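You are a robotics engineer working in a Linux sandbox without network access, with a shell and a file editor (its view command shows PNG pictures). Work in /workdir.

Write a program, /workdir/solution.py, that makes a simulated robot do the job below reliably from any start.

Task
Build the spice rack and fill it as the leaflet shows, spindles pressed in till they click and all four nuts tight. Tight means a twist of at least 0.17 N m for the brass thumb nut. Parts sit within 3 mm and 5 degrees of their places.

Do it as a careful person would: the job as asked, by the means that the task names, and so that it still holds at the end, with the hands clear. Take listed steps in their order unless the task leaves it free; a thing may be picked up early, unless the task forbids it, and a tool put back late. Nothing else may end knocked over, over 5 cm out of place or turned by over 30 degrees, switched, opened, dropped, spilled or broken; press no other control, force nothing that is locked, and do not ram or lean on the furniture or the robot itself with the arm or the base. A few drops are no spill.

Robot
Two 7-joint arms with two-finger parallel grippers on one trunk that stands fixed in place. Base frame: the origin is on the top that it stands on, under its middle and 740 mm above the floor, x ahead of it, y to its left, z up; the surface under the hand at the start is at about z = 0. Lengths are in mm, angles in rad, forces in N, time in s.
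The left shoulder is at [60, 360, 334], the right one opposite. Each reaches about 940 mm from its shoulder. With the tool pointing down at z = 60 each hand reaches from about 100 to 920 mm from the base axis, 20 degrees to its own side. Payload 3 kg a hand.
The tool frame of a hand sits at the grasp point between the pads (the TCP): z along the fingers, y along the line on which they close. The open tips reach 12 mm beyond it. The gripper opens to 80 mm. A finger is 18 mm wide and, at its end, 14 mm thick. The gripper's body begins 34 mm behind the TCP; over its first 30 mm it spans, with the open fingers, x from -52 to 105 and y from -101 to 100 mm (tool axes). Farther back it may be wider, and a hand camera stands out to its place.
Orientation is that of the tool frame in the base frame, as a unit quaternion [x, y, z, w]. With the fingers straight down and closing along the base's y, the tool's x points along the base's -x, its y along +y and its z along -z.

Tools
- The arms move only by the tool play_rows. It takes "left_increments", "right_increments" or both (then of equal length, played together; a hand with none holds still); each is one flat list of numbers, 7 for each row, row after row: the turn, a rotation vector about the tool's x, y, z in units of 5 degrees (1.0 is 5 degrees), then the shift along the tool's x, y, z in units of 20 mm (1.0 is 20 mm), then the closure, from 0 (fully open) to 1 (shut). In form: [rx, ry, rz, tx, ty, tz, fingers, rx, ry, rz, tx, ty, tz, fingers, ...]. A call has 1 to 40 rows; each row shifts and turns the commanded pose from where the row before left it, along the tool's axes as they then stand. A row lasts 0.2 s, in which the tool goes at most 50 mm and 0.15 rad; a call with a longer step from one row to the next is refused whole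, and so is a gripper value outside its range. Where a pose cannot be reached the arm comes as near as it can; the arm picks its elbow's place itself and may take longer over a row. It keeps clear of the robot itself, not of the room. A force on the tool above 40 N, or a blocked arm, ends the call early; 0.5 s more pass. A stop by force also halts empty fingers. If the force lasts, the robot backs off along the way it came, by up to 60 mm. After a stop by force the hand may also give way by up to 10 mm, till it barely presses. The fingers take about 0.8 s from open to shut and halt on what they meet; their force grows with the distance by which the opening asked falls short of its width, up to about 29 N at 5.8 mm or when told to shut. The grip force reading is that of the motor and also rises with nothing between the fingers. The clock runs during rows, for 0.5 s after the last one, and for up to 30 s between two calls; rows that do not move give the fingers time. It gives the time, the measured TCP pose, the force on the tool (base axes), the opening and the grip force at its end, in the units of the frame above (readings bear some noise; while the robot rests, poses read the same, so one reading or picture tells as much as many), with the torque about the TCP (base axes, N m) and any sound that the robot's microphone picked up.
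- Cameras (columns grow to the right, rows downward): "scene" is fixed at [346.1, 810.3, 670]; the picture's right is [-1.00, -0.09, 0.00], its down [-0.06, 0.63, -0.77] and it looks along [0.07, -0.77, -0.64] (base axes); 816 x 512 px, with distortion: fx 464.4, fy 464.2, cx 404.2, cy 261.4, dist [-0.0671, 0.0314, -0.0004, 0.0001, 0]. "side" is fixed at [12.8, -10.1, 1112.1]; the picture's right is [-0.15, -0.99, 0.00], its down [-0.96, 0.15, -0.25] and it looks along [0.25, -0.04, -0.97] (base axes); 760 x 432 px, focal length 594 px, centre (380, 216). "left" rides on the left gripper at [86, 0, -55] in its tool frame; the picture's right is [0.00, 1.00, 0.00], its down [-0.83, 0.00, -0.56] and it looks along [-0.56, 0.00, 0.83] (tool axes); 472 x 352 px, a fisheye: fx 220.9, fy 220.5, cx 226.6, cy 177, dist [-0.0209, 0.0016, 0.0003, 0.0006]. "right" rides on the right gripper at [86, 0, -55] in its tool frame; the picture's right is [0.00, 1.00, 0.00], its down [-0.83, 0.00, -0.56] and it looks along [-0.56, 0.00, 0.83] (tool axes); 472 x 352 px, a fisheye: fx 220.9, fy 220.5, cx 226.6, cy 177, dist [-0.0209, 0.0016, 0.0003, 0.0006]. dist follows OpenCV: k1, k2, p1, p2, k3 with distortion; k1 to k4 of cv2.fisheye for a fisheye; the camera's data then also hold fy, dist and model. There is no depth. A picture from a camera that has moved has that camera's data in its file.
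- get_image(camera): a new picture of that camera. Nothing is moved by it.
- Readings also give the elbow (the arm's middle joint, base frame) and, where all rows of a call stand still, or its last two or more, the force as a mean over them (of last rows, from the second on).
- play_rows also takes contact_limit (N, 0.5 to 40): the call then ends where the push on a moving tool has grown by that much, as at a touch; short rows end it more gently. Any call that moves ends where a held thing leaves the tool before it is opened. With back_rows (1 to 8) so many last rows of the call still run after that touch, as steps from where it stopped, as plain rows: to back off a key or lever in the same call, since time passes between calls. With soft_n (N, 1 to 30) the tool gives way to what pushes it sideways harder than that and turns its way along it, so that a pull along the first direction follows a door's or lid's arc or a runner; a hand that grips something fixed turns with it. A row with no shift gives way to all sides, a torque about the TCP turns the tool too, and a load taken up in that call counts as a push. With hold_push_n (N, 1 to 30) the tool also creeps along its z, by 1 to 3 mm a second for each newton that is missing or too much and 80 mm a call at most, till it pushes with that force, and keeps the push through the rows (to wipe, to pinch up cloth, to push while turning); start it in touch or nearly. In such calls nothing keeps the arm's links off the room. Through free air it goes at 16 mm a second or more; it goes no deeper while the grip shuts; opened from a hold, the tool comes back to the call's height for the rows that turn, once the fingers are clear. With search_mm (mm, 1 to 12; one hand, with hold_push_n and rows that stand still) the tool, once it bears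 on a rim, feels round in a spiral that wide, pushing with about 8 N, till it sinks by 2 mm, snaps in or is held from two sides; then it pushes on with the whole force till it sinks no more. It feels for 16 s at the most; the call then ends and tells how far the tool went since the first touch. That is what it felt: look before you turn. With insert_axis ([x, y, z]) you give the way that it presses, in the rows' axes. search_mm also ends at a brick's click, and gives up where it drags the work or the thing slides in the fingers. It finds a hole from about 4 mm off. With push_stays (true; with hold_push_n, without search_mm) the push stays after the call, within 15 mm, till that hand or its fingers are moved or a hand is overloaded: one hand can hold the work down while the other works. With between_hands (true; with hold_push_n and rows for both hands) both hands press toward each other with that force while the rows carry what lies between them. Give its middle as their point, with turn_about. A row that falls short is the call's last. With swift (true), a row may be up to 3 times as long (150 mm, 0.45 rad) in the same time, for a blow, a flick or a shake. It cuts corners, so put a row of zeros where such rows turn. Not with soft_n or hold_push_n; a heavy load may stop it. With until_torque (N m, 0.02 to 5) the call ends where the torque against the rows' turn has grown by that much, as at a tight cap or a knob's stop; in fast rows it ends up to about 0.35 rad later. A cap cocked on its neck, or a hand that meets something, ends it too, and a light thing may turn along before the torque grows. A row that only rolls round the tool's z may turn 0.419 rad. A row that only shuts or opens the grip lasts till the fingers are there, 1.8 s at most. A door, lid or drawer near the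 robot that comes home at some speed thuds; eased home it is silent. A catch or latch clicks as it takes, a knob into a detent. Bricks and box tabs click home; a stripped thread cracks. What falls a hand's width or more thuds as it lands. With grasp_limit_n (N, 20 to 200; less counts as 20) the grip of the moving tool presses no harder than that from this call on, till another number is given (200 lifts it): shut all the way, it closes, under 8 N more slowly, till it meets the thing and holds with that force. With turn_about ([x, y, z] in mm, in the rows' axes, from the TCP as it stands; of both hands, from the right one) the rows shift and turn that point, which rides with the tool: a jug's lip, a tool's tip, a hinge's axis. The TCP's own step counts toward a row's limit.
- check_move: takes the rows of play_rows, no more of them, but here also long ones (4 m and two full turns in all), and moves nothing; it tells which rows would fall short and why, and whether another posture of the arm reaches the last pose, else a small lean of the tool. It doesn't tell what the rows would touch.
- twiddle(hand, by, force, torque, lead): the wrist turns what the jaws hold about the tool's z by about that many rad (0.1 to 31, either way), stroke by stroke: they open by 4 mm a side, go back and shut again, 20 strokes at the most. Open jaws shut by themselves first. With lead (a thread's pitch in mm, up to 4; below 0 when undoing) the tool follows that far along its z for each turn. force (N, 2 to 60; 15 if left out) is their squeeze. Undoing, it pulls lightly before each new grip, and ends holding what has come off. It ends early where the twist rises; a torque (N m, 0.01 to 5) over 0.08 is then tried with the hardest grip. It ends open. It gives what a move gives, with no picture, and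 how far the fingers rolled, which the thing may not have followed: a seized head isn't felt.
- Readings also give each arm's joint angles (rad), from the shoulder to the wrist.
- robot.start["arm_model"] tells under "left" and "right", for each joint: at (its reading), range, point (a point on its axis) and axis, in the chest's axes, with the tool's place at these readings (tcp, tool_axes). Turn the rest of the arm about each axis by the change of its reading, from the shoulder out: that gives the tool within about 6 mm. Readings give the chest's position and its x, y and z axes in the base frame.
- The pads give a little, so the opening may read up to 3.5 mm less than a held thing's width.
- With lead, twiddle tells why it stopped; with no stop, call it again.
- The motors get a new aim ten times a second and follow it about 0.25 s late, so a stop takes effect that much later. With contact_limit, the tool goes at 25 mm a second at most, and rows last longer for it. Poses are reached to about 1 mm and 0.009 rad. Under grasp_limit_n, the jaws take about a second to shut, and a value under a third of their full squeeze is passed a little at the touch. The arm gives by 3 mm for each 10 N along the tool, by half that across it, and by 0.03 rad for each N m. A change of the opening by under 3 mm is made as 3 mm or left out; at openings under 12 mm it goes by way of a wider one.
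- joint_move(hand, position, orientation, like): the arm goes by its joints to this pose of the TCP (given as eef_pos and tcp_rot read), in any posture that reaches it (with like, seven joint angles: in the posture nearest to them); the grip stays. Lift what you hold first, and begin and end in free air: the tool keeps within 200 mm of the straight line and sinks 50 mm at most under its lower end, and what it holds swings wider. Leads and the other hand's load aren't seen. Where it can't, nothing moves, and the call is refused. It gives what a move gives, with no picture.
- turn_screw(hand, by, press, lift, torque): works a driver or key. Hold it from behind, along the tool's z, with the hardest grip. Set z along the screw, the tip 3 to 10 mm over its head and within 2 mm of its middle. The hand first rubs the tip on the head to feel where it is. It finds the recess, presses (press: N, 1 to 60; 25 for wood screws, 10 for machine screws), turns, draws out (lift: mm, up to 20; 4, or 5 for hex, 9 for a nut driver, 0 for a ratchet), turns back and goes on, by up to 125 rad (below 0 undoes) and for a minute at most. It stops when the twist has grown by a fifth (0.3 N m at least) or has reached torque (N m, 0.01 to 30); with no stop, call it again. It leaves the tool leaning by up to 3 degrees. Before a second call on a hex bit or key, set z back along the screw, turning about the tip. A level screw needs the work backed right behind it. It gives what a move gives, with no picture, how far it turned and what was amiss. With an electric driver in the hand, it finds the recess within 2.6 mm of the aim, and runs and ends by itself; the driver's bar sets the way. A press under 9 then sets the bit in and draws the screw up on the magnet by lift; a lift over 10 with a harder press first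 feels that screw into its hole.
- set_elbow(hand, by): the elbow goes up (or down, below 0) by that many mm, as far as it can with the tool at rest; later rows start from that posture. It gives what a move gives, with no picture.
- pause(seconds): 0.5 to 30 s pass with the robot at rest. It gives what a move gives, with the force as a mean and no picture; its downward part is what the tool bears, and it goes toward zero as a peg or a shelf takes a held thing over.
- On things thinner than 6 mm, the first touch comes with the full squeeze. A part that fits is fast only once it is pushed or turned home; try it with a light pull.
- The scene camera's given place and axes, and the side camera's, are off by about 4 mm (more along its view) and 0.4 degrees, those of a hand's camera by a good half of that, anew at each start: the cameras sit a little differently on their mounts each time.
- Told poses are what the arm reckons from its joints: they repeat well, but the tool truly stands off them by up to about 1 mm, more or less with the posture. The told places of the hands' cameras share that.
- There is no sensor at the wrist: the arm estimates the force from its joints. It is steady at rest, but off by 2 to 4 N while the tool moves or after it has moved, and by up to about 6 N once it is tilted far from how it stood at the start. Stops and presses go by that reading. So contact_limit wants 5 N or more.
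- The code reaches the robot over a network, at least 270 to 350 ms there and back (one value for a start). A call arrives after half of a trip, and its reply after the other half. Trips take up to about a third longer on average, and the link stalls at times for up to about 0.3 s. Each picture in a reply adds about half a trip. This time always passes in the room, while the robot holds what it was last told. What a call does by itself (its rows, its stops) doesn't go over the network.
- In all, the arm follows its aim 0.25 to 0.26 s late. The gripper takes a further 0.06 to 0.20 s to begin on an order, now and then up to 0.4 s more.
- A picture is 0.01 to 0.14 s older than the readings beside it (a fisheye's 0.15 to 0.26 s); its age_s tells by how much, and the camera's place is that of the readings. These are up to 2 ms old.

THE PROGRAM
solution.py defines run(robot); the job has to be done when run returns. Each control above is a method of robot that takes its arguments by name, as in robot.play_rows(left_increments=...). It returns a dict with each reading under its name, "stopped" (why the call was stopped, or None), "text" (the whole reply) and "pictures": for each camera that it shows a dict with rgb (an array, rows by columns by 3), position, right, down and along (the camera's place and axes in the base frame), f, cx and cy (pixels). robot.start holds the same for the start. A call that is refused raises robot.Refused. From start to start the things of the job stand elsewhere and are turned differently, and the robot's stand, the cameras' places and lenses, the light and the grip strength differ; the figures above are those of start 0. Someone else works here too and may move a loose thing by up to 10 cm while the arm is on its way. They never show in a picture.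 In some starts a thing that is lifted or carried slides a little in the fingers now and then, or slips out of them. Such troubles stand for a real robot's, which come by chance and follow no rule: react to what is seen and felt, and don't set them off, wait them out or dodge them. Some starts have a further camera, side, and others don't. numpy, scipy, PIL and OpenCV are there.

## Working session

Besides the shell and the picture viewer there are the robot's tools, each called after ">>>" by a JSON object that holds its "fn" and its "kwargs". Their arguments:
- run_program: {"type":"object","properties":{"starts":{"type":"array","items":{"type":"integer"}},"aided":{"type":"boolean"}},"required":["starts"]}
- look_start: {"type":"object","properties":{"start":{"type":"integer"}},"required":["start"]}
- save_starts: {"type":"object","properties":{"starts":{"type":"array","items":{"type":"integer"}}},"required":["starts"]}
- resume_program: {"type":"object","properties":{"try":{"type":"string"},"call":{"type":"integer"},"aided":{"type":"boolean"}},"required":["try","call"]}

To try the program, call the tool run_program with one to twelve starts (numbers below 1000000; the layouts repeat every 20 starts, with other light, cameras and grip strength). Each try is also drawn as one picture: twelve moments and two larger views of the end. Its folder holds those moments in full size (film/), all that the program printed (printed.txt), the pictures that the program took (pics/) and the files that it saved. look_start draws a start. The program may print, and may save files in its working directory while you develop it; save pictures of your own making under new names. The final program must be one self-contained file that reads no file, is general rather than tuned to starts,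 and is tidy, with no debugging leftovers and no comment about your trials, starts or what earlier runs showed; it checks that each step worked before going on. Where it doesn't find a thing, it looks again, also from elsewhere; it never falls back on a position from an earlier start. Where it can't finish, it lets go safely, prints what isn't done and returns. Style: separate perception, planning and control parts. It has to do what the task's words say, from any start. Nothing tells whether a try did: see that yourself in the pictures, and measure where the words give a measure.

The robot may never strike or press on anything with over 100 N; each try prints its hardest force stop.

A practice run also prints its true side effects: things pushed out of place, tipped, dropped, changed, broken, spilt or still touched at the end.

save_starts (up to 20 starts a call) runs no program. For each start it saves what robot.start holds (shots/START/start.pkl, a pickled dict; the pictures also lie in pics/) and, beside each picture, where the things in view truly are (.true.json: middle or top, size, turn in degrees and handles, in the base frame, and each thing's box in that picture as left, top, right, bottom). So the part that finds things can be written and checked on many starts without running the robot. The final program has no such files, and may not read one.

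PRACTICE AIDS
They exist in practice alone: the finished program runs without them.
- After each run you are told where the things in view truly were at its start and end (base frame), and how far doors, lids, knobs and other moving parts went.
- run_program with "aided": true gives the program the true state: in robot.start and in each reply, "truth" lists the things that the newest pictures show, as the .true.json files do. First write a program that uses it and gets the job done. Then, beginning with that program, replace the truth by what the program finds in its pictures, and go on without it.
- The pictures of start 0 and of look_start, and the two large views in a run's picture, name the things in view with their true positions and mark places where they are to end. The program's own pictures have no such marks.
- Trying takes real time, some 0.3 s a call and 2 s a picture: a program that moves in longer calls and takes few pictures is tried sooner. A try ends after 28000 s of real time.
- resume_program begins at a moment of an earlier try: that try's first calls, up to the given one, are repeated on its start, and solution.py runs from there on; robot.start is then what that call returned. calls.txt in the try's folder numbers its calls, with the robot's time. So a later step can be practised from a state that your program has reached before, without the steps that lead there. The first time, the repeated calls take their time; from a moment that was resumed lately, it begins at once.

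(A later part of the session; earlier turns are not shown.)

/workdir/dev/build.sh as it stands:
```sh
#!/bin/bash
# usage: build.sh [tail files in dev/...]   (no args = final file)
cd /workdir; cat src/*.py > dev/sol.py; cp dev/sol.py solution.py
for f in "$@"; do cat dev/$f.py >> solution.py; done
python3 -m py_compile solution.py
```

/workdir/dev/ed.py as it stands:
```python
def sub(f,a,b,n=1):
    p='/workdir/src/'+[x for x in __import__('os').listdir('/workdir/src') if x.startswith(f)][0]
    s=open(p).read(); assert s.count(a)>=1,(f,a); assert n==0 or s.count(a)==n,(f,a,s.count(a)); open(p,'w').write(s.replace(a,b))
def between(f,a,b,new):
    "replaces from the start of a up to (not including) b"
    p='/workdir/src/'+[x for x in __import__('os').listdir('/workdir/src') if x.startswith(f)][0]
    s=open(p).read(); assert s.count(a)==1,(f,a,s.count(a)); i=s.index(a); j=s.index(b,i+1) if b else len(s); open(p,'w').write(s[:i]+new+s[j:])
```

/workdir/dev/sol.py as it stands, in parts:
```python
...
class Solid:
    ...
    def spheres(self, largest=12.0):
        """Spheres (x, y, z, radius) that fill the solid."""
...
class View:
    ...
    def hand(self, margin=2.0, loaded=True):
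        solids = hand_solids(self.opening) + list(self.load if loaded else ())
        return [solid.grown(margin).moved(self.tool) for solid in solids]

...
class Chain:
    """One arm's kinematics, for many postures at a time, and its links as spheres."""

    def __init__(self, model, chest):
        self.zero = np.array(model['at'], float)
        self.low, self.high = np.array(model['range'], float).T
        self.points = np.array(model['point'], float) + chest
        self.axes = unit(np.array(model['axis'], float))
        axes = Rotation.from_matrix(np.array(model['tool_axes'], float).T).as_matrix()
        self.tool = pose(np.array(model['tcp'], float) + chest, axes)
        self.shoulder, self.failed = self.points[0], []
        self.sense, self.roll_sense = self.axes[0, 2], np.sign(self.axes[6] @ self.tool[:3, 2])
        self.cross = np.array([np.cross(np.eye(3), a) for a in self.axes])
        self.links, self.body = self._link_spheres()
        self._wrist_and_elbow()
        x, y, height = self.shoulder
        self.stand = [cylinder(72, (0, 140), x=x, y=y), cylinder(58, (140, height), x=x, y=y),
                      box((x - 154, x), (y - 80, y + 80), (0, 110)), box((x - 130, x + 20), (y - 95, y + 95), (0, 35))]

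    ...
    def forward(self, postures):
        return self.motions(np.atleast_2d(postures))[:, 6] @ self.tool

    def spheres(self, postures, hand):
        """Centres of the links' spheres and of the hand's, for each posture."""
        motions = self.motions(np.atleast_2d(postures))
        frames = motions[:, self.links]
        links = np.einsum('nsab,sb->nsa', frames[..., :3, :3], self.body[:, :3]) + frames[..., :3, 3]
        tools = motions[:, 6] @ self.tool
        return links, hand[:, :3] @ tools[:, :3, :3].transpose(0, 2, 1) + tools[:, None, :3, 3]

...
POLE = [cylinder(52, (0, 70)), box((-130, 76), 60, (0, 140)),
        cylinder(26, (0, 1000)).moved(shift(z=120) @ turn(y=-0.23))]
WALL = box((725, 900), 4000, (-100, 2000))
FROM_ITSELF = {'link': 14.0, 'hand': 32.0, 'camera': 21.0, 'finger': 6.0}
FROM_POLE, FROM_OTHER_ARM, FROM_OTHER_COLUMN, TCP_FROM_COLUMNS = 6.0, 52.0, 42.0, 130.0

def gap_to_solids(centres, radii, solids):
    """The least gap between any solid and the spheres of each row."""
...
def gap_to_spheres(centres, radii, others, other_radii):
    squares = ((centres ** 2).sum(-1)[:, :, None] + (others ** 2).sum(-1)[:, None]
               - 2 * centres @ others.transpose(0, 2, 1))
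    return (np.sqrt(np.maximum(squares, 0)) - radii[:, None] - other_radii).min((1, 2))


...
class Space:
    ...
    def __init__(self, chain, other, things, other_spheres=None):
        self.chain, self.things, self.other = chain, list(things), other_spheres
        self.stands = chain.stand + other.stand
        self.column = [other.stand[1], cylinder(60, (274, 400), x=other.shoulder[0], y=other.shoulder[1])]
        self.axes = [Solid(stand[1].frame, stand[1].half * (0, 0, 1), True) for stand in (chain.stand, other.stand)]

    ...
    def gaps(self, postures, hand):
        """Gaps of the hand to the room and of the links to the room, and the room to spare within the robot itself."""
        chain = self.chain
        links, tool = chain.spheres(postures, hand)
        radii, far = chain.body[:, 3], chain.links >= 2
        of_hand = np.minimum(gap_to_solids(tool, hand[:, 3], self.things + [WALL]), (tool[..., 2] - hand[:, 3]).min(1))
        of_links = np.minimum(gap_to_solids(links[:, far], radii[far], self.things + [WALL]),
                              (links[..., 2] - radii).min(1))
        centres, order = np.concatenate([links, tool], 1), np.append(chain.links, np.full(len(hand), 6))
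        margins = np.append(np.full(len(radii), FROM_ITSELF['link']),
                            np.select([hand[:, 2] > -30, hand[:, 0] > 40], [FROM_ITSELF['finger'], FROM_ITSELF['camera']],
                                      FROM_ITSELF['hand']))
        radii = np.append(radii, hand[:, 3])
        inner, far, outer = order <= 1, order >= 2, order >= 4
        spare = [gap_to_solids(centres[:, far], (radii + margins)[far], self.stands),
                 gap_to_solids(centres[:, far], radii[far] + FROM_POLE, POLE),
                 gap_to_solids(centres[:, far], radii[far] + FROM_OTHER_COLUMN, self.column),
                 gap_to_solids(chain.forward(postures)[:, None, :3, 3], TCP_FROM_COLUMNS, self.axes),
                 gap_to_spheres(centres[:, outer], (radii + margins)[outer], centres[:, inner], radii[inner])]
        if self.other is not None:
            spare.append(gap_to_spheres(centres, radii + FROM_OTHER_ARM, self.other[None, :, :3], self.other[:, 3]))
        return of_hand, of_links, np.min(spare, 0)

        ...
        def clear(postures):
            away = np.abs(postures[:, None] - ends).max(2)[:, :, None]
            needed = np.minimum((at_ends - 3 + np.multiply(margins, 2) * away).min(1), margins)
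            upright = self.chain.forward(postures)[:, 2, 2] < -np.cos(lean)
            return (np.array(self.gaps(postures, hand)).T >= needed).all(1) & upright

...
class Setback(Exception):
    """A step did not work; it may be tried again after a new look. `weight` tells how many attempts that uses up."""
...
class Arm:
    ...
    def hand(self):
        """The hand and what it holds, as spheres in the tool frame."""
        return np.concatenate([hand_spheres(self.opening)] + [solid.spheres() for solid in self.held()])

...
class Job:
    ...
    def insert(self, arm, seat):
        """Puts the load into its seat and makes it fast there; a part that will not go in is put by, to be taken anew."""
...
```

```bash
cd /workdir && sed -n 1,290p src/h_job.py
```

```text
# ======================================================================================================
# The job
# ======================================================================================================

ATTEMPTS = 7
PECKS = [shift(*radius * spin[:2, 0]) for radius, count in ((2.3, 6), (4.2, 11)) for spin in spins(count)]
RUN_DOWN_TORQUE, FINAL_TORQUES, THREAD_LEAD = 0.12, (0.26, 0.22, 0.2), 1.0


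class Changed(Setback):
    """The table or the load is not as the plan took it to be."""
    weight = 0.4


class Lost(Setback):
    """A look over the whole table did not show a thing."""
    weight = 2.5


class Blocked(Setback):
    """The load cannot be set down where it was meant to go."""


@contextmanager
def blaming(arm, stop):
    """Makes later plans shun the stop's posture if the moves there go wrong."""
    try:
        yield
    except Changed:
        raise
    except Setback as setback:
        arm.chain.failed += [stop.postures[1]] * (3 if isinstance(setback, Refusal) else 1)
        raise


class Job:
    """Carries out the leaflet's steps and checks each of them."""

    def __init__(self, robot):
        readings = dict(robot.start)
        self.arms = left, right = [Arm(robot, name, readings) for name in ('left', 'right')]
        left.other, right.other = right, left
        self.bench = Bench(POLE + left.chain.stand + right.chain.stand)
        self.planner, self.navigator = Planner(self.arms, self.bench), Navigator(self.bench)
        self.seats, self.misfits, self.berth = seats_of(COLOURS), 0, None

    # Getting about and looking

    def go(self, arm, posture):
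        if np.abs(arm.posture - posture).max() > 0.01:
            route = self.navigator.route(arm, posture)
            if route is None:
                raise Setback(f'the {arm.name} arm finds no way')
            arm.follow(route)

    def make_way(self, arm, postures):
        for rest in self.navigator.ways_aside(arm, postures, arm.hand()):
            route = self.navigator.route(arm.other, rest)
            if route is not None:
                return arm.other.follow(route)

    def view_from(self, arm, posture):
        """The view from a posture, in a list that is empty if the arm cannot get there."""
        route = None if posture is None else self.navigator.route(arm, posture)
        if route is None:
            return []
        arm.follow(route)
        return [arm.look()]

    def look_round(self, arm, stop, point):
        """Looks at a point from the side, and then from above the stop, where the arm stays."""
        views = self.view_from(arm, self.navigator.side_view(arm, stop.postures[0], point))
        self.go(arm, stop.postures[0])
        return views + [arm.look()]

    def views_all_round(self, arm, thing):
        postures = self.navigator.round_of(arm, thing.frame)
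        if len(postures):
            self.make_way(arm, postures)
        return [view for posture in postures for view in self.view_from(arm, posture)]

    def survey(self, wanted):
        """Looks over the table from above, and from further places as long as a wanted thing is missing."""
        views = []
        for spots in self.navigator.lookouts():
            for arm in self.arms:
                side = np.sign(arm.chain.shoulder[1])
                self.make_way(arm, [resting_postures(arm.chain)[5]])
                for x, y in spots:
                    views += self.view_from(arm, self.navigator.lookout(arm, x, side * y))
            self.bench.take_stock(views, wanted)
            if not any(thing.missing for thing in wanted):
                return views
        self.search_supports([thing for thing in wanted if thing.missing and thing.kind == 'spindle'])
        if any(thing.missing for thing in wanted):
            raise Lost('not found: ' + ', '.join(thing.kind for thing in wanted if thing.missing))
        return views

    def search_supports(self, spindles):
        """Looks closely at the shelf and the holder for spindles that are not on the table."""
        views_of = {}
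        for support in (self.bench.shelf, self.bench.holder) if spindles else ():
            views = [view for arm in self.arms for view in self.views_all_round(arm, support)]
            if views:
                self.relocate(views, support)
                views_of[support] = views
        for spindle in spindles:
            self.bench.spot_on_supports(spindle, views_of)

    def get_bearings(self):
        """Finds everything, and learns from the shelf how each hand's camera truly sits."""
        bench = self.bench
        for arm in self.arms:
            arm.line(raised(arm.tool, max(LOOKOUT_HEIGHT - arm.tool[2, 3], 0)), 45)
        views = self.survey(bench.landmarks)
        close = []
        for arm in self.arms[::-1]:
            own = self.views_all_round(arm, bench.shelf)
            if len(own) > 2:
                self.relocate(own, bench.shelf)
                bench.calibrate(own)
                if not arm.lens.is_calibrated:
                    raise Changed('the outline of the shelf was not made out')
            close += own
        bench.refine(bench.loose(), views)
        bench.take_stock(views, bench.things)
        if bench.missing():
            views += self.survey(bench.things)
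        bench.tell_apart(close or views, views)
        self.seats = seats_of(bench.jar_order)
        return True

    def relocate(self, views, target, point=None):
        """Brings the bench up to date from the views; nothing that they should show may be gone."""
        for thing in self.bench.follow_up(views, target, point):
            raise Changed(f'the {thing.kind} is not where it was')

    def confirm(self, arm, planned, tool, opening, thing):
        """Makes sure that a pose of the tool, as the last look has it, is still near the plan and free."""
        distance, angle = apart(planned, tool)
        gap = self.planner.space(arm, thing).hand_gaps(tool[None], hand_spheres(opening))[0]
        if distance > 15 or angle > 0.15 or gap < 0.5:
            raise Changed('the way down is not as planned')

    # Taking up and setting down

    def approach(self, transfer):
        """Lowers the open jaws round a thing, after a look at how it stands; gives the pose that they were to take."""
        arm, thing, stop, hold = transfer.arm, transfer.thing, transfer.start, transfer.hold
        self.make_way(arm, [*stop.postures, *transfer.end.postures])
        if abs(arm.opening - hold.wide) > 3:
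            arm.open_to(hold.wide)
        planned = stop.frame @ transfer.approach
        views = self.look_round(arm, stop, planned[:3, 3])
        self.relocate(views, thing.root, planned[:3, 3])
        self.bench.examine(thing, views)
        tool = min(thing.frame @ hold.turns @ transfer.approach, key=lambda variant: apart(variant, planned)[1])
        self.confirm(arm, planned, tool, hold.wide, thing)
        arm.line(raised(tool, arm.aim[2, 3] - tool[2, 3]))
        touched = arm.line(tool, 10, contact_limit=12)
        if touched and apart(tool, arm.tool)[0] > (3 if thing.stance == UPRIGHT else 18):
            self.bench.not_there(thing)
            raise Setback(f'the fingers met something above the {thing.kind}')
        if touched or thing.kind == 'spindle' and thing.stance != UPRIGHT and arm.line(raised(tool, -5), 1.2, contact_limit=6):
            arm.line(raised(arm.tool, 0.5))
        return tool

    def take(self, transfer):
        arm, thing = transfer.arm, transfer.thing
        tool = self.approach(transfer)
        self.grip(transfer)
        miss = inverse(arm.tool) @ tool
        thing.fallen |= bool(arm.tool[2, 3] > tool[2, 3] + 4)
        note(f'  grip {arm.opening:.1f} miss {np.round(miss[:3, 3], 1)}', 3)
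        self.berth = (thing.support, thing.place, thing.seat)
        arm.hold, arm.taken_from = transfer.hold, None if thing.support else thing.place
        self.bench.things.remove(thing)
        thing.place = shift(miss[0, 3], 0, miss[2, 3]) @ turn(y=rotation_vector(miss[:3, :3])[1]) @ inverse(transfer.grasp)
        thing.support, thing.seat, thing.fitted, arm.load = None, None, False, thing
        arm.line(raised(arm.aim, 20), 6)
        self.rise(arm, transfer.start)

    def grip(self, transfer):
        """Closes the jaws. They may catch a toppled part askew, which then still counts as fallen."""
        arm, thing, hold = transfer.arm, transfer.thing, transfer.hold
        arm.open_to(0)
        widest = hold.width + 3 if thing.stance == UPRIGHT else hold.wide - 4
        if not hold.width - 3 < arm.opening < widest:
            note(f'  grip {arm.opening:.1f}', 3)
            self.bench.not_there(thing)
            raise Setback(f'the jaws did not close on the {thing.kind}')
        thing.fallen = arm.opening > hold.width + 3 or thing.stance != UPRIGHT and thing.support is not None

    def check_grip(self, arm):
        """Gives up a load that has left the jaws."""
        if arm.load and arm.opening < arm.hold.width - 5:
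            thing, arm.load = arm.load, None
            self.bench.let_fall(thing, arm.tool @ thing.place, *self.berth)
            raise Changed(f'the {thing.kind} slipped out of the jaws')

    def measure_load(self, arm, views):
        """Sees whether the held part has slid or swung in the jaws."""
        place = self.bench.place_in_hand(arm.load, views)
        if place is not None:
            arm.load.place = place
            for view in views:
                view.load = arm.held()

    def bring(self, arm, goal, seat=None):
        """Carries the load over its goal and looks; gives the stop there and the pose that the part is to take."""
        thing, bench, opening = arm.load, self.bench, arm.hold.loose
        grasp = inverse(thing.place)
        stop = self.planner.stops(arm, thing, arm.hold, goal, grasp[None], opening, seat, near=arm.posture)[0]
        if not np.isfinite(stop.cost):
            raise Blocked(f'the {thing.kind} cannot be set down as it is held')
        variant = inverse(bench.shelf.frame) @ stop.frame if seat else None
        point = raised(stop.frame, seat.entry if seat else 0)[:3, 3]
        with blaming(arm, stop):
            self.make_way(arm, stop.postures)
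            views = self.look_round(arm, stop, point)
        self.check_grip(arm)
        self.measure_load(arm, views)
        self.relocate(views, bench.shelf if seat else None, point)
        frame = bench.shelf.frame @ variant if seat else stop.frame
        self.confirm(arm, stop.frame @ grasp, frame @ inverse(thing.place), opening, thing)
        return stop, frame

    def lower(self, arm, frame, entry):
        """Lets the load down till it bears on something."""
        tool = frame @ inverse(arm.load.place)
        arm.line(raised(tool, arm.aim[2, 3] - tool[2, 3]))
        if not arm.line(raised(tool, entry + 10), 10, contact_limit=12):
            way = np.concatenate([np.arange(entry + 6, 7, -5), np.arange(6, -4.5, -2)])
            arm.play([raised(tool, height) for height in way], contact_limit=8)
        self.check_grip(arm)
        note(f'  down {np.round((inverse(frame) @ arm.tool @ arm.load.place)[:3, 3], 1)}', 3)

    @staticmethod
    def height(arm, frame):
        """How far above the frame the load stands."""
        return (arm.tool @ arm.load.place)[2, 3] - frame[2, 3]

    def let_go(self, arm, place, support=None, seat=None):
        thing, arm.load = arm.load, None
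        thing.place, thing.support, thing.seat = place, support, seat
        self.bench.things.append(thing)
        arm.aim = raised(arm.tool, 0.5)
        arm.open_to(arm.hold.loose)
        return thing

    def rise(self, arm, stop):
        arm.line(raised(arm.aim, max(arm.chain.forward(stop.postures[0])[0, 2, 3] - arm.aim[2, 3], 5)), 20)
        self.check_grip(arm)

    def put_by(self, arm, spot):
        """Sets the load down on the table."""
        stop, frame = self.bring(arm, spot)
        if not self.planner.has_room(arm.load, frame):
            raise Blocked('the spot on the table is taken')
        with blaming(arm, stop):
            self.lower(arm, frame, 0)
        if self.height(arm, frame) > (30 if arm.load.fallen else 12):
            self.rise(arm, stop)
            raise Blocked('the spot on the table is not free')
        thing = self.let_go(arm, spot)
        thing.place = thing.footing @ thing.bearing
        self.rise(arm, stop)

    def unload(self, arm, stance=None):
        """Puts the load down on any free spot."""
        for spot in self.planner.spots_for_load(arm, stance):
            with suppress(Blocked):
                return self.put_by(arm, spot)
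        raise Setback(f'there is no place for the {arm.load.kind}')

    # Building

    def insert(self, arm, seat):
        """Puts the load into its seat and makes it fast there; a part that will not go in is put by, to be taken anew."""
        shelf = self.bench.shelf
        stop, frame = self.bring(arm, shelf.frame @ seat.place, seat)
        self.berth = (shelf, raised(seat.place, seat.resting), seat)
        with blaming(arm, stop):
            arm.sounds.clear()
            self.lower(arm, frame, seat.entry)
            went_in = self.click_home(arm, frame, seat) if seat.kind == 'spindle' else self.settle(arm, frame, seat)
        if not went_in:
            self.misfits += 1
```

```bash
cd /workdir && sed -n 291,530p src/h_job.py
```

```text
            arm.load.fallen = True
            arm.chain.failed.append(stop.postures[1])
            gave_way = self.height(arm, frame) < seat.entry - 6
            self.rise(arm, stop)
            if seat.kind not in UNSTEADY or gave_way or self.misfits % 3 == 0:
                self.unload(arm)
            raise Setback(f'the {seat.kind} did not go in')
        grasp = inverse(arm.load.place)
        thing = self.let_go(arm, self.berth[1], shelf, seat)
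        if seat.kind != 'nut' or can_twirl(grasp):
            self.make_fast(arm, thing, stop)
        self.rise(arm, stop)

    def push_down(self, arm, frame, enough):
        if self.height(arm, frame) > enough:
            arm.line(raised(arm.aim, -self.height(arm, frame) - 3), 2, contact_limit=9)
            note(f'  pressed {np.round((inverse(frame) @ arm.tool @ arm.load.place)[:3, 3], 1)}', 2)
        self.check_grip(arm)

    def settle(self, arm, frame, seat):
        """Feels for the way in wherever the load rests on a rim; tells whether it has come down on its seat."""
        before, enough = np.inf, seat.resting + 1.3
        self.push_down(arm, frame, enough)
        while enough < self.height(arm, frame) < before - 1.5:
            before = self.height(arm, frame)
            arm.feel_in(10, min(4 + 2 * self.misfits, 9))
            note(f'  felt {np.round((inverse(frame) @ arm.tool @ arm.load.place)[:3, 3], 1)}', 2)
            self.push_down(arm, frame, enough)
        return -3.5 < self.height(arm, frame) - seat.resting < 2.4

    def find_hole(self, arm, frame, entry):
        """Sets a peg down at one spot after another round about its hole; tells whether it dropped in."""
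        rim = entry
        for step in PECKS:
            self.push_down(arm, frame, rim - 3)
            if self.height(arm, frame) < rim - 3:
                return True
            rim = min(rim, self.height(arm, frame))
            arm.line(raised(arm.aim, 8))
            self.lower(arm, step @ frame, entry)
        return self.height(arm, frame) < rim - 3

    def click_home(self, arm, frame, seat):
        """Presses a spindle into its hole; tells whether it clicked."""
        for force in (25, 34) if self.find_hole(arm, frame, seat.entry) else ():
            if not arm.heard_click():
                arm.line(raised(arm.aim, -self.height(arm, frame) - 12), 2, contact_limit=force)
                note(f'  pushed {self.height(arm, frame):.1f}', 3)
        return arm.heard_click()

    def run_down(self, arm, nut):
        """Turns the nut between the jaws till it bears on the rail, with the hand following it down."""
        middle, stopped = arm.tool[:2, 3], ''
        for _ in range(4):
            left = nut.place[2, 3] - nut.seat.place[2, 3]
            stopped, angle = arm.twiddle(min(2 * np.pi * left / THREAD_LEAD + 6, 16.0), RUN_DOWN_TORQUE, lead=THREAD_LEAD)
            nut.place = raised(nut.place, -min(angle / (2 * np.pi) * THREAD_LEAD, left))
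            note(f'  nut {angle:.1f} {np.round(arm.tool[:3, 3] - (*middle, nut.frame[2, 3] + NUT_HEIGHT), 1)}', 3)
            across = np.zeros(2) if stopped else np.clip(middle - arm.tool[:2, 3], -3, 3)
            arm.line(shift(*across, nut.frame[2, 3] + NUT_HEIGHT - arm.tool[2, 3]) @ arm.aim)
            if stopped:
                break
        if 'twist' not in stopped or nut.place[2, 3] > nut.seat.place[2, 3] + 2:
            raise Setback('the nut did not run down')

    @staticmethod
    def tighten(arm):
        """Tightens the nut between the jaws with as high a torque as the pads will carry."""
        for torque in FINAL_TORQUES:
            stopped, _ = arm.twiddle(0.45, torque, force=60.0)
            if 'twist' in stopped:
                return
            if stopped:
                break
            arm.open_to(36)
            arm.quarter_roll()
        raise Setback('the nut did not come tight')

    def make_fast(self, arm, thing, stop):
        """Finishes a step whose part is in its seat, between the jaws."""
        if thing.kind == 'nut':
            with blaming(arm, stop):
                self.run_down(arm, thing)
                self.tighten(arm)
        thing.place, thing.fitted = thing.seat.place, True

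    def carry_out(self, transfer):
        note(f'{transfer.thing.kind} by {transfer.arm.name} cost {transfer.cost:.1f} stance {transfer.thing.stance} tilt {tilt_of(DOWN @ transfer.start.frame @ transfer.grasp):.1f}>{tilt_of(DOWN @ transfer.end.frame @ transfer.grasp):.1f} x {transfer.grasp[0, 3]:.0f}' + ('' if transfer.seat else f' to {np.round(transfer.end.frame[:2, 3])}'), 2)
        arm, thing = transfer.arm, transfer.thing
        if thing.kind == 'nut' and thing.seat and thing.seat is transfer.seat:
            with blaming(arm, transfer.start):
                self.approach(transfer)
                self.grip(transfer)
            self.make_fast(arm, thing, transfer.start)
            return self.rise(arm, transfer.start)
        stance = thing.stance
        with blaming(arm, transfer.start):
            self.take(transfer)
        if thing.fallen and stance != UPRIGHT:
            self.unload(arm, stance)
        elif transfer.seat:
            self.insert(arm, transfer.seat)
        else:
            self.put_by(arm, transfer.goal)

    # The order of the work

    def persist(self, step):
        """Repeats a step, getting clear after each setback, till it says that it is done."""
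        setbacks = 0
        for _ in range(4 * ATTEMPTS):
            try:
                if step():
                    return
            except Setback as setback:
                note(f'SETBACK {setback}', 1)
                setbacks += setback.weight
                if setbacks >= ATTEMPTS:
                    raise
                self.get_clear()
        raise Setback('too many moves were needed')

    def get_clear(self):
        """Opens jaws that hold nothing, and lifts both hands above the parts."""
        for arm in self.arms:
            with suppress(Setback):
                self.check_grip(arm)
            with suppress(Setback):
                arm.aim = arm.tool
                if not arm.load and arm.closure > 0.95:
                    arm.open_to(max(arm.opening + 14, 30))
                hand = arm.hand()
                lowest = (carry(arm.tool, hand[:, :3])[:, 2] - hand[:, 3]).min()
                if lowest < CEILING - 15:
                    arm.line(raised(arm.aim, CEILING - lowest), 15)

    def regroup(self):
        """Empties the hands and finds what has gone astray."""
        for arm in self.arms:
            if arm.load:
                self.unload(arm)
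        if self.bench.missing():
            self.survey(self.bench.things)

    def move_shelf(self, site):
        self.regroup()
        transfer = self.planner.towards_site(site)
        if transfer:
            self.carry_out(transfer)
        return transfer is None or transfer.thing is self.bench.shelf

    def free_parts(self):
        self.regroup()
        transfer = self.planner.hemmed_in(self.seats)
        if transfer:
            self.carry_out(transfer)
        return transfer is None

    def slide_rack(self, transfer, step):
        """Slides the rack over the table by one of its rails."""
        arm, shelf = transfer.arm, self.bench.shelf
        note(f'slide by {arm.name} {np.round(step[:2, 3])}', 2)
        with blaming(arm, transfer.start):
            self.approach(transfer)
            self.grip(transfer)
            before = arm.tool
            arm.line(step @ arm.aim, 5, contact_limit=25)
        shelf.place = shift(*(arm.tool - before)[:2, 3]) @ shelf.place
        arm.open_to(transfer.hold.loose)
        self.rise(arm, transfer.start)

    def undone(self):
        """The seats that are not filled, in the leaflet's order."""
        filled = [thing.seat for thing in self.bench.things if thing.fitted]
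        return [seat for seat in self.seats if seat not in filled]

    def fill(self, seat):
        """Makes a move towards filling the seat, if that is the step that is due; tells whether another is due now."""
        bearer = next((arm for arm in self.arms if arm.load and arm.load.kind == seat.kind), None)
        if seat not in self.undone()[:1]:
            return True
        if bearer:
            if self.bench.missing():
                self.survey(self.bench.things)
            try:
                self.insert(bearer, seat)
            except Blocked:
                self.unload(bearer)
        else:
            self.regroup()
            slide = self.planner.slide(self.undone())
            if slide:
                self.slide_rack(*slide)
            transfer = self.planner.next_transfer(seat)
            if transfer is None:
                raise Setback(f'no hand gets the {seat.kind} to its place')
            self.carry_out(transfer)
        return False

    def do_step(self, seat):
        self.get_clear()
        self.misfits = 0
        for arm in self.arms:
            arm.chain.failed.clear()
        self.persist(lambda: self.fill(seat))

    def work(self):
        self.persist(self.get_bearings)
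        site = self.planner.better_site(self.seats)
        with suppress(Setback):
            if site is not None:
                self.persist(lambda: self.move_shelf(site))
            self.persist(self.free_parts)
        self.seats = self.planner.hardest_nuts_first(self.seats)
        for _ in range(len(self.seats) + ATTEMPTS):
            if self.undone():
                self.do_step(self.undone()[0])

    def withdraw(self):
        """Puts down whatever is still held, and takes both hands away from the table."""
        for arm in 3 * self.arms:
            self.get_clear()
            with suppress(Setback):
                if arm.load:
                    self.unload(arm)
                self.go(arm, resting_postures(arm.chain)[0])


def run(robot):
    job = Job(robot)
    try:
        job.work()
    except Exception as trouble:
        note(__import__('traceback').format_exc(), 3)
        print(f'Stopped early: {trouble}.')
    finally:
        job.withdraw()
        undone = [seat.kind for seat in job.undone()]
        print('Not done: ' + ', '.join(undone) if undone else 'The rack is built and filled.')
```

```bash
cd /workdir && cat dev/devlog.py dev/common.py dev/u15.py dev/ed.py dev/ov.sh dev/nt.sh; ls runs | tail -60 | tr '\n' ' '; df -h /workdir | tail -1
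```

```text
class _Log:
    def __init__(s, robot):
        import time, pickle, glob
        s._r = robot; s.start = robot.start; s.Refused = robot.Refused; s.items = []; s.t0 = time.time(); s.n = 0; s.old = []; s.lines = []
        replay = globals().get('REPLAY')
        if replay:
            s.start, items = pickle.load(open(glob.glob(f'/workdir/runs/{replay[0]}/log.pkl')[0], 'rb')); s.old = items[:replay[1]]
        s.quiet = bool(s.old); s.out = open('notes.txt', 'w'); s.keep = open('log.stream', 'wb'); pickle.dump(s.start, s.keep)
    def __getattr__(s, name):
        import pickle
        def f(**k):
            s.n += 1
            try: r = getattr(s._r, name)(**k)
            except s._r.Refused as e:
                pickle.dump((name, k, str(e)), s.keep); note(f'REFUSED {name} {str(e)[:150]}', 3); raise
            pickle.dump((name, k, r if name == 'get_image' else {a: b for a, b in r.items() if a != 'pictures'}), s.keep); s.keep.flush()
            s.time = r.get('time') or s.time
            if name == 'get_image': s.truth = r.get('truth') or []
            extra = [l for l in r['text'].split('\n') if l and not l.startswith(('time', 'left_', 'right_', 'chest', 'left joints', 'right joints', 'taken', 'truth', 'stops so far'))]
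            if r.get('stopped') and r['stopped'] not in ' '.join(extra): extra.append('stopped: ' + r['stopped'])
            extra = [e for e in extra if 'by as much as was asked' not in e]
            if extra: note(f'    {name}: ' + ' | '.join(extra).replace('the twist at the wrist rose to the torque asked for','torque').replace('the commanded pose now lies on the row\'s line, as far along as the tool got','')[:400], 3)
            return r
        return f


_run = run
def run(robot):
    import time, pickle
    global note
    log = _Log(robot); log.time = 0
    def note(text, level=1):
        log.out.write(f'[{log.n} {log.time or 0:.0f}s] {text}\n'); log.out.flush()
        if level <= LEVEL: print(f'[{log.n}] {text}'[:110])
    states = open('states.stream', 'wb'); follow = Bench.follow_up; stock = Bench.take_stock
    def keep(self, tag, views, target=None):
        pickle.dump((log.n, tag, len(views), self.things.index(target) if target else None, [(t.kind, t.place, t.support and t.support.kind, t.missing, t.fitted, t.fallen) for t in self.things],
                     [(v.lens.error, [(s.frame, s.half, s.is_round, s.colour) for s in v.load]) for v in views]), states); states.flush()
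    def follow_up(self, views, target, point=None): keep(self, 'follow', views, target); r = follow(self, views, target, point); target and check(target, target.frame, np.eye(4)); return r
    def take_stock(self, views, w): stock(self, views, w); keep(self, 'stock', views)
    Bench.follow_up, Bench.take_stock = follow_up, take_stock
    NAMES = {'rack shelf board': 'shelf', 'gallery spindle': 'spindle', 'brass thumb nut': 'nut', 'paprika jar': 'red jar', 'turmeric jar': 'yellow jar', 'oregano jar': 'green jar', 'pepper jar': 'black jar'}
    def check(*a):
        try: check1(*a)
        except Exception as e: note(f'check failed {e!r}', 3)
    def check1(thing, frame, axes):
        kind = thing.kind
        if kind == 'holder': kind, frame = 'back board', frame @ shift(z=16)
        T = [t for t in log.truth if NAMES.get(t['name'], t['name']) == kind]
        if T:
            mid = (frame @ shift(z=T[0]['size'][2] / 2))[:3, 3]; t = min(T, key=lambda t: np.linalg.norm(mid - t['centre']))
            d = (t['yaw'] + 90 * (kind == 'end board') - np.degrees(yaw_of(frame)) + 90) % 180 - 90
            if np.linalg.norm(mid - t['centre']) < 60: note(f'  TRUE {"held " if axes[2, 2] < 0.9 else ""}{kind} {np.round((t["centre"] - mid) @ axes[:3, :3], 1)} tilt {t["tilt"]}' + ('' if SHAPES[kind][0].is_round else f' yaw {d:.1f}'), 3)
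    measure = Job.measure_load
    def measure_load(self, arm, views):
        check(arm.load, arm.tool @ arm.load.place, on_table(0, 0, np.arctan2(-arm.tool[0, 1], arm.tool[1, 1])) @ DOWN)
        pickle.dump((log.n, 'load', len(views), arm.load.kind, arm.load.place), states)
        return measure(self, arm, views)
    Job.measure_load = measure_load
    try: _run(log)
    except Exception:
        import traceback; print(traceback.format_exc()[-700:]); note(traceback.format_exc(), 3)
    print('calls %d sim %.0f real %.0f cpu %.0f' % (log.n, log.time or 0, time.time() - log.t0, time.process_time()))
import pickle, json, glob, numpy as np, cv2
from PIL import Image
def load(s): return pickle.load(open(f'/workdir/shots/{s}/start.pkl','rb'))
def truth(s):
    T={}
    for f in glob.glob(f'/workdir/shots/{s}/pics/*.true.json'):
        for t in json.load(open(f))['things']:
            T[(t['name'],tuple(t['centre']))]=t
    return sorted(T.values(),key=lambda t:t['name'])
def save(name,img,scale=1):
    if scale!=1: img=cv2.resize(img,None,fx=scale,fy=scale,interpolation=cv2.INTER_CUBIC)
    Image.fromarray(np.ascontiguousarray(img).astype(np.uint8)).save('/workdir/dev/'+name)
import os
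def pic(run,n):
    f=sorted(glob.glob(f'/workdir/runs/{run}*/pics/{n:03d}_*.png'))[0] if isinstance(n,int) else glob.glob(f'/workdir/runs/{run}*/pics/{n}.png')[0]
    d=json.load(open(f[:-4]+'.json')); d={k:(np.array(v) if isinstance(v,list) else v) for k,v in d.items()}
    d['rgb']=np.array(Image.open(f).convert('RGB')); return d
def sheet(name,ims,cols=2,scale=2,labels=None):
    ims=[cv2.resize(i,None,fx=scale,fy=scale,interpolation=cv2.INTER_CUBIC) for i in ims]
    if labels:
        for i,l in zip(ims,labels): cv2.putText(i,str(l),(3,18),0,0.6,(255,0,255),2)
    H=max(i.shape[0] for i in ims);W=max(i.shape[1] for i in ims)
    ims=[np.pad(i,((0,H-i.shape[0]),(0,W-i.shape[1]),(0,0))) for i in ims]
    while len(ims)%cols: ims.append(ims[0]*0)
    save(name,np.vstack([np.hstack(ims[i:i+cols]) for i in range(0,len(ims),cols)]))
def project(c,P):
    P=np.asarray(P,float)-c['position']
    x,y,z=P@c['right'],P@c['down'],P@c['along']
    if c.get('model')=='fisheye':
        r=np.hypot(x,y)+1e-12; th=np.arctan2(r,z); k=c['dist']; t2=th*th
        s=th*(1+t2*(k[0]+t2*(k[1]+t2*(k[2]+t2*k[3]))))/r
        a,b=x*s,y*s
    else:
        a,b=x/z,y/z
        if 'dist' in c:
            k1,k2,p1,p2,k3=c['dist']; r2=a*a+b*b; m=1+r2*(k1+r2*(k2+r2*k3))
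            a,b=a*m+2*p1*a*b+p2*(r2+2*a*a), b*m+p1*(r2+2*b*b)+2*p2*a*b
    return np.stack([c['cx']+c['f']*a,c['cy']+c.get('fy',c['f'])*b],-1)
def plane(c,o,u,v,ur,vr,res):
    U,V=np.meshgrid(np.arange(ur[0],ur[1],res),np.arange(vr[1],vr[0],-res))
    P=np.array(o)+U[...,None]*np.array(u)+V[...,None]*np.array(v)
    q=project(c,P).astype(np.float32)
    return cv2.remap(c['rgb'],q[...,0],q[...,1],cv2.INTER_CUBIC)
def top(c,x,y,yaw,z,ur,vr,res,grid=10):
    a=np.radians(yaw); im=plane(c,[x,y,z],[np.cos(a),np.sin(a),0],[-np.sin(a),np.cos(a),0],ur,vr,res)
    if grid:
      for u in range(int(np.ceil(ur[0]/grid))*grid,ur[1],grid):
        for v in range(int(np.ceil(vr[0]/grid))*grid,vr[1],grid):
            cv2.circle(im,(int(round((u-ur[0])/res)),int(round((vr[1]-v)/res))),2 if u==0 or v==0 else 1,(0,0,255),-1)
    return im
from scipy.optimize import least_squares
def tri(obs):
    r=least_squares(lambda P:np.concatenate([project(c,P)-np.array(u) for c,u in obs]),[300,0,50.])
    return np.round(r.x,1),np.round(np.abs(r.fun).max(),1)
def onz(c,u,z):
    r=least_squares(lambda P:project(c,[P[0],P[1],z])-np.array(u),c['position'][:2]+c['along'][:2]*100); return np.round(r.x,1)
def stream(f):
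    out=[]; f=open(f,'rb')
    while True:
        try: out.append(pickle.load(f))
        except Exception: return out
def log(run):
    if os.path.exists(f'/workdir/runs/{run}/log.stream'): o=stream(f'/workdir/runs/{run}/log.stream'); return o[0],o[1:]
    return pickle.load(open((glob.glob(f'/workdir/runs/{run}/log.pkl') or glob.glob(f'/workdir/runs/{run}*/log.pkl'))[0],'rb'))
def pics(run):
    return [list(r['pictures'].values())[0] for n,k,r in log(run)[1] if n=='get_image']
def views(run):
    import sol
    st,items=log(run); rd=dict(st)
    class R: start=st
    A={h:sol.Arm(R,h,rd) for h in('left','right')}; V=[]; A['left'].other=A['right']; A['right'].other=A['left']
    for i,(n,k,r) in enumerate(items):
        if isinstance(r,str): continue
        rd.update(r)
        if n=='get_image' and k['camera'] in A:
            a=A[k['camera']]; v=sol.View(r['pictures'][a.name],a.lens,a.tool,a.opening,np.concatenate([a.body()[:(a.chain.links<=3).sum()],a.other.body()])); v.name=a.name; v.call=i+1; v.truth=r.get('truth'); V.append(v)
    return V,A,st
def draw(v,solids,others=(),scale=2,reach=3):
    import sol
    im=cv2.resize(v.rgb,None,fx=scale,fy=scale,interpolation=cv2.INTER_CUBIC)
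    e=sol.Edges(v,list(solids),list(others)+v.hand(loaded=False),reach,{})
    m=e.misses(np.eye(4),None)
    for p,f,d in zip(v.pixels(e.points),e.found,m):
        cv2.circle(im,tuple(np.round((p+.5)*scale-.5).astype(int).tolist()),1,(0,255,0) if f and abs(d)<1.2 else (255,0,0) if f else (0,0,255),-1)
    return im
def rect(v,F,ur,vr,res,grid=10):
    "picture on the plane xy of frame F"
    import sol
    U,W=np.meshgrid(np.arange(ur[0],ur[1],res),np.arange(vr[1],vr[0],-res))
    q=v.pixels(sol.carry(F,np.stack([U,W,0*U],-1))).astype(np.float32)
    im=cv2.remap(v.rgb,q[...,0],q[...,1],cv2.INTER_CUBIC)
    for u in range(int(np.ceil(ur[0]/grid))*grid,int(ur[1]),grid):
        for w in range(int(np.ceil(vr[0]/grid))*grid,int(vr[1]),grid):
            cv2.circle(im,(int(round((u-ur[0])/res)),int(round((vr[1]-w)/res))),2 if u==0 or w==0 else 1,(0,0,255),-1)
    return im
def fitdims(make,p0,views,others=(),rounds=4,reach=(6,3,2,2)):
    "make(p)->solids; fits p by edges"
    import sol
    p=np.array(p0,float)
    for r in reach:
        S=make(p); E=[]
        for v in views:
            for i,s in enumerate(S):
                if s.colour is None: continue
                rest=[sol.Solid(x.frame,x.half,x.is_round,None) if j!=i else x for j,x in enumerate(S)]
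                e=sol.Edges(v,rest,list(others)+v.hand(),r,{}); E.append((i,e,s.local(e.points)/s.half))
        def res(q):
            S=make(q)
            return np.concatenate([(e.places-(e.normals*e.view.pixels(sol.carry(S[i].frame,l*S[i].half))).sum(1))[e.found] for i,e,l in E]+[(q-p0)*.02])
        o=least_squares(res,p,loss='cauchy',f_scale=r/4); p=o.x
    return np.round(p,2),round(float(np.median(np.abs(o.fun))),2)
def calibrated(run,S0,last=27):
    import sol
    V,A,st=views(run)
    for h in A:
        vs=[v for v in V if v.name==h and v.call<last and v.eye[2]<300]
        A[h].shelf=sol.Fit(sol.SHAPES['shelf'],S0,vs,[],sol.STANDING,(10,6,3,2,2),calibrate=True).frame
    return {v.call:v for v in V},A
NAMES={'rack shelf board':'shelf','gallery spindle':'spindle','brass thumb nut':'nut','paprika jar':'red jar','turmeric jar':'yellow jar','oregano jar':'green jar','pepper jar':'black jar'}
def true_things(s):
    import sol
    out=[]
    for t in truth(s%20):
        k=NAMES.get(t['name'],t['name'])
        out.append(sol.Thing(k,sol.on_table(*t['centre'][:2],np.radians(t['yaw']+(90 if k=='end board' else 0)),t['foot_top_z'][0])))
        if k=='back board': out.append(sol.Thing('holder',out[-1].frame@sol.shift(z=-16)))
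    return out
def state(run,call):
    "bench and views as they were at a follow_up/take_stock after the call"
    import sol
    V,A,st=views(run); rec=[r for r in stream(f'/workdir/runs/{run}/states.stream') if r[0]==call and r[1]!='load'][-1]
    B=sol.Bench(sol.POLE+A['left'].chain.stand+A['right'].chain.stand); B.things=[]
    for k,p,s,m,f,*fl in rec[4]:
        t={'leaflet':B.leaflet,'shelf':B.shelf,'holder':B.holder}.get(k) or sol.Thing(k); t.place,t.missing,t.fitted=p,m,f; t.fallen=bool(fl and fl[0])
        t.support={'shelf':B.shelf,'holder':B.holder}.get(s); B.things.append(t)
    vs=[v for v in V if v.call<=call][-rec[2]:]
    for v,(e,l) in zip(vs,rec[5]): v.lens.error=e; v.lens.is_calibrated=abs(e[0,3])>0; v.load=[sol.Solid(*x) for x in l]
    return B,vs,(B.things[rec[3]] if rec[3] is not None else None),A
def crop(v,p,size,im=None,scale=1):
    u=(v.pixels(np.array(p,float))+.5)*scale-.5; return cv2.getRectSubPix(v.rgb if im is None else im,(size*scale,size*scale),tuple(map(float,u)))
def wire(v,solids,scale=3,im=None,col=(0,255,0)):
    import sol
    if im is None: im=cv2.resize(v.rgb,None,fx=scale,fy=scale,interpolation=cv2.INTER_CUBIC)
    for s in solids:
        P,_=sol.rim_of(s,v.eye,1.2)
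        for p in v.pixels(P): cv2.circle(im,tuple(np.round((p+.5)*scale-.5).astype(int).tolist()),0,col,-1)
    return im
def states(run,tag='follow'):
    "yields (call, bench, views, target, arms) for each recorded state"
    import sol
    V,A,st=views(run)
    for rec in stream(f'/workdir/runs/{run}/states.stream'):
        if rec[1]!=tag: continue
        B=sol.Bench(sol.POLE+A['left'].chain.stand+A['right'].chain.stand); B.things=[]
        for row in rec[4]:
            k,p,s,m,f=row[:5]
            t={'leaflet':B.leaflet,'shelf':B.shelf,'holder':B.holder}.get(k) or sol.Thing(k); t.place,t.missing,t.fitted=p,m,f
            t.fallen=len(row)>5 and row[5]
            t.support={'shelf':B.shelf,'holder':B.holder}.get(s); B.things.append(t)
        vs=[v for v in V if v.call<=rec[0]][-rec[2]:]
        for v,(e,l) in zip(vs,rec[5]): v.lens.error=e; v.lens.is_calibrated=abs(e[0,3])>0; v.load=[sol.Solid(*x) for x in l]
        yield rec[0],B,vs,(B.things[rec[3]] if rec[3] is not None else None),A
def error(thing,vs):
    "true minus believed, in the thing's axes; yaw; true tilt"
    import sol
    kind,frame=thing.kind,thing.frame
    if kind=='holder': kind,frame='back board',frame@sol.shift(z=16)
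    T=[t for v in vs[::-1] for t in v.truth or [] if NAMES.get(t['name'],t['name'])==kind]
    if not T: return None
    t=min(T,key=lambda t:np.linalg.norm(frame[:2,3]-t['centre'][:2]))
    d=(t['yaw']+90*(kind=='end board')-np.degrees(sol.yaw_of(frame))+90)%180-90
    e=(np.array(t['centre'])-frame[:3,3])@frame[:3,:3]
    return np.array([e[0],e[1],0 if sol.SHAPES[kind][0].is_round else d]) if np.hypot(*e[:2])<110 else None
def job_at(run,call):
    "a Job with the bench of the last recorded state up to the call"
    import sol
    st=pickle.load(open(f'/workdir/runs/{run}/log.stream','rb'))
    rec=[r for r in stream(f'/workdir/runs/{run}/states.stream') if r[0]<=call and r[1]!='load'][-1]
    class R: start=st
    J=sol.Job(R); B=J.bench; B.things=[]
    for row in rec[4]:
        kk,p,s,m,f=row[:5]
        t={'leaflet':B.leaflet,'shelf':B.shelf,'holder':B.holder}.get(kk) or sol.Thing(kk); t.place,t.missing,t.fitted=p,m,f
        t.support={'shelf':B.shelf,'holder':B.holder}.get(s); B.things.append(t)
    return J
from common import *
import sol,sys
from sol import *
run=sys.argv[1]; V,A,st=views(run); L=[r for r in stream(f'/workdir/runs/{run}/states.stream') if r[1]=='load']
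ims=[];lab=[]
for c in map(int,sys.argv[2:]):
    r=[r for r in L if r[0]==c][0]
    for v in [v for v in V if v.call<=c][-r[2]:]:
        im=wire(v,[s.moved(v.tool@r[4]) for s in SHAPES[r[3]]],3)
        ims.append(crop(v,(v.tool@shift(z=20))[:3,3],130,im,3)); lab.append(v.call)
sheet('o.png',ims,4,1,lab)
def sub(f,a,b,n=1):
    p='/workdir/src/'+[x for x in __import__('os').listdir('/workdir/src') if x.startswith(f)][0]
    s=open(p).read(); assert s.count(a)>=1,(f,a); assert n==0 or s.count(a)==n,(f,a,s.count(a)); open(p,'w').write(s.replace(a,b))
def between(f,a,b,new):
    "replaces from the start of a up to (not including) b"
    p='/workdir/src/'+[x for x in __import__('os').listdir('/workdir/src') if x.startswith(f)][0]
    s=open(p).read(); assert s.count(a)==1,(f,a,s.count(a)); i=s.index(a); j=s.index(b,i+1) if b else len(s); open(p,'w').write(s[:i]+new+s[j:])
#!/bin/bash
cd /workdir; grep -H "SETBACK\|GAVE\|Traceback\|LOAD MOVED\|slide by" runs/$1_start*/notes.txt | sed 's/runs.[0-9]*_start//; s/.notes.txt//; s/; the commanded.*//; s/SETBACK //; s/the \(left\|right\) arm did not get there: stopped/\1/; s/ [0-9]*s\]/]/; s/(\(left\|right\) hand): //; s/the held thing left the tool/SLIP/; s/the way down is not as planned/replan/' | cut -c1-110 | awk -F: '{k=$1; $1=""; a[k]=a[k] $0 ";"} END{for(k in a) print k, a[k]}' | sort -n
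#!/bin/bash
# nt.sh RUN FROM TO [WIDTH] [keep spots]
grep -v "${5:-spot }" /workdir/runs/$1/notes.txt | awk -F'[][ ]' -v a=$2 -v b=$3 '$2>=a && $2<=b' | sed 's/the commanded pose is now the measured one//; s/(the readings are from after the stop)//; s/approached as far as the arm can//; s/(1 is at the shoulder)//; s/  */ /g; s/doubt \[[^]]*\]//; s/fingers rolled/rolled/' | cut -c1-${4:-170} | uniq
033_start121 034_start122 034_start123 034_start124 034_start125 034_start126 034_start127 034_start128 034_start129 034_start130 034_start131 034_start132 034_start133 035_start134 035_start135 035_start136 035_start137 035_start138 035_start139 035_start140 035_start141 035_start142 035_start145 036_start143 036_start144 036_start146 036_start147 036_start148 036_start149 036_start150 036_start151 036_start152 036_start153 036_start154 036_start155 037_start11 037_start14 037_start17 037_start18 037_start5 037_start8 038_start12 038_start13 038_start17 038_start4 038_start6 039_start156 039_start157 039_start158 039_start159 039_start160 039_start161 039_start162 039_start163 039_start164 039_start165 039_start166 039_start171 040_start162 041_start162 /dev/vda        252G   17G   65G  21% /
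```

```bash
cd /workdir && python3 - <<'E'
import sys; sys.path.insert(0,'/workdir/dev')
from ed import *
sub('e_',"FROM_ITSELF = {'link': 14.0, 'hand': 32.0, 'camera': 21.0, 'finger': 6.0}\n",
"""LINK, BODY, CAMERA, FINGER = range(4)
FROM_ITSELF, FROM_OTHER_STAND = np.array([14.0, 32.0, 21.0, 6.0]), np.array([14.0, 32.0, 30.0, 6.0])
""")
sub('e_',"""        self.chain, self.things, self.other = chain, list(things), other_spheres
        self.stands = chain.stand + other.stand
""","""        self.chain, self.things, self.other, self.other_stand = chain, list(things), other_spheres, other.stand
""")
between('e_',"        margins = np.append(np.full(len(radii), FROM_ITSELF['link']),","        if self.other is not None:","""        kinds = np.append(np.full(len(radii), LINK), np.select([hand[:, 2] > -30, hand[:, 0] > 40], [FINGER, CAMERA], BODY))
        radii = np.append(radii, hand[:, 3])
        own, foreign = (radii + np.maximum(margins - chain.leeway, margins[FINGER])[kinds]
                        for margins in (FROM_ITSELF, FROM_OTHER_STAND))
        inner, far, outer = order <= 1, order >= 2, order >= 4
        spare = [gap_to_solids(centres[:, far], own[far], chain.stand),
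                 gap_to_solids(centres[:, far], foreign[far], self.other_stand),
                 gap_to_solids(centres[:, far], radii[far] + FROM_POLE, POLE),
                 gap_to_solids(centres[:, far], radii[far] + FROM_OTHER_COLUMN, self.column),
                 gap_to_solids(chain.forward(postures)[:, None, :3, 3], TCP_FROM_COLUMNS, self.axes),
                 gap_to_spheres(centres[:, outer], own[outer], centres[:, inner], radii[inner])]
""")
sub('d_','''    """One arm's kinematics, for many postures at a time, and its links as spheres."""
''','''    """One arm's kinematics, for many postures at a time, and its links as spheres.

    Plans shun the `failed` postures, and may cut their margins to the robot's own body by the `leeway`.
    """
''')
sub('d_',"self.shoulder, self.failed = self.points[0], []","self.shoulder, self.failed, self.leeway = self.points[0], [], 0.0")
sub('h_',"""            if transfer is None:
                raise Setback(f'no hand gets""","""            if transfer is None:
                for arm in self.arms:
                    arm.chain.leeway = min(arm.chain.leeway + 3, MOST_LEEWAY)
                raise Setback(f'no hand gets""")
sub('h_',"            arm.chain.failed.clear()\n","            arm.chain.failed, arm.chain.leeway = [], 0.0\n")
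sub('h_',"ATTEMPTS = 7\n","ATTEMPTS, MOST_LEEWAY = 7, 12.0\n")
E
grep -n "stands\|FROM_ITSELF" src/*.py dev/*.py | grep -v "^dev/sol.py" | cut -c1-170; dev/build.sh devlog; cat dev/u32.py; dev/nt.sh 039_start159 300 2000 | tail -22
```

```text
src/a_geometry.py:132:    """A box from three ranges; a single number stands for a size about zero."""
src/e_planning.py:11:FROM_ITSELF, FROM_OTHER_STAND = np.array([14.0, 32.0, 21.0, 6.0]), np.array([14.0, 32.0, 30.0, 6.0])
src/e_planning.py:80:                        for margins in (FROM_ITSELF, FROM_OTHER_STAND))
src/f_grasps.py:427:        """A hold on a rail and a step to slide the rack by, if the nut that is due is hard to turn where it stands."""
src/g_control.py:154:        """Turns what stands between the jaws; tells why that was stopped, if it was, and how far the fingers rolled."""
src/h_job.py:150:        """Lowers the open jaws round a thing, after a look at how it stands; gives the pose that they were to take."""
src/h_job.py:242:        """How far above the frame the load stands."""
dev/u33.py:10:    margins = np.append(np.full(len(radii), FROM_ITSELF['link']),np.select([hand[:, 2] > -30, hand[:, 0] > 40], [FROM_ITSELF['finger'], FROM_ITSELF['camera'
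from common import *
import sol,sys,time
from sol import *
J=job_at('039_start159',426); P=J.planner
nut=[t for t in J.bench.of('nut') if not t.fitted][0]; print(nut.frame[:3,3],nut.stance,nut.fallen,[a.chain.shoulder for a in J.arms])
seat=J.undone()[0] if J.undone() else None; print(seat.kind if seat else None)
h=HOLDS['nut']
for dx,dy in((0,0),(1,1),(2,2),(4,4)):
  for arm in J.arms:
    S=P.stops(arm,nut,h,shift(dx,dy)@nut.frame,h.approaches,h.wide)
    print(dx,arm.name,[(round(float(tilt_of(DOWN@g)),2),round(s.cost,1)) for s,g in zip(S,h.grasps) if np.isfinite(s.cost)])
[365 1052s] twiddle: rolled: 5.48 | strokes: 5 | stopped: torque
[365 1052s] nut 5.5 [ 0. -1.2 -0.2]
[367 1066s] twiddle: rolled: 0.017 | strokes: 2 | stopped: torque
[368 1068s] nut by right cost 2.7 stance 0 tilt 0.4>0.4 x 0 to [180. -20.]
[378 1090s] hole -0.13
[381 1098s] grip 20.5 miss [-0.8 0.1 0.1]
[389 1110s] load z -0.3 pitch 0.1 0.51>0.86 n37
[392 1119s] down [0.3 0.2 0. ]
[394 1122s] nut by left cost 0.1 stance 0 tilt 0.0>0.0 x 0
[404 1145s] hole -0.20
[407 1154s] grip 21.3 miss [-0.5 0.3 0.3]
[414 1164s] load z -0.6 pitch 0.0 0.43>0.89 n54
[417 1172s] down [ 0.2 -0.6 5.6]
[419 1235s] twiddle: rolled: 16.005 | strokes: 7
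[419 1235s] nut 16.0 [-1.2 0.9 0.1]
[421 1297s] twiddle: rolled: 16.005 | strokes: 7
[421 1297s] nut 16.0 [-0.8 2.6 0.8]
[423 1333s] twiddle: rolled: 5.829 | strokes: 5 | stopped: torque
[423 1333s] nut 5.8 [1.5 2.1 0.3]
[425 1348s] twiddle: rolled: 0.262 | strokes: 2 | stopped: torque
[426 1349s] SETBACK no hand gets the nut to its place
[426 1349s] Traceback (most recent call last):
```

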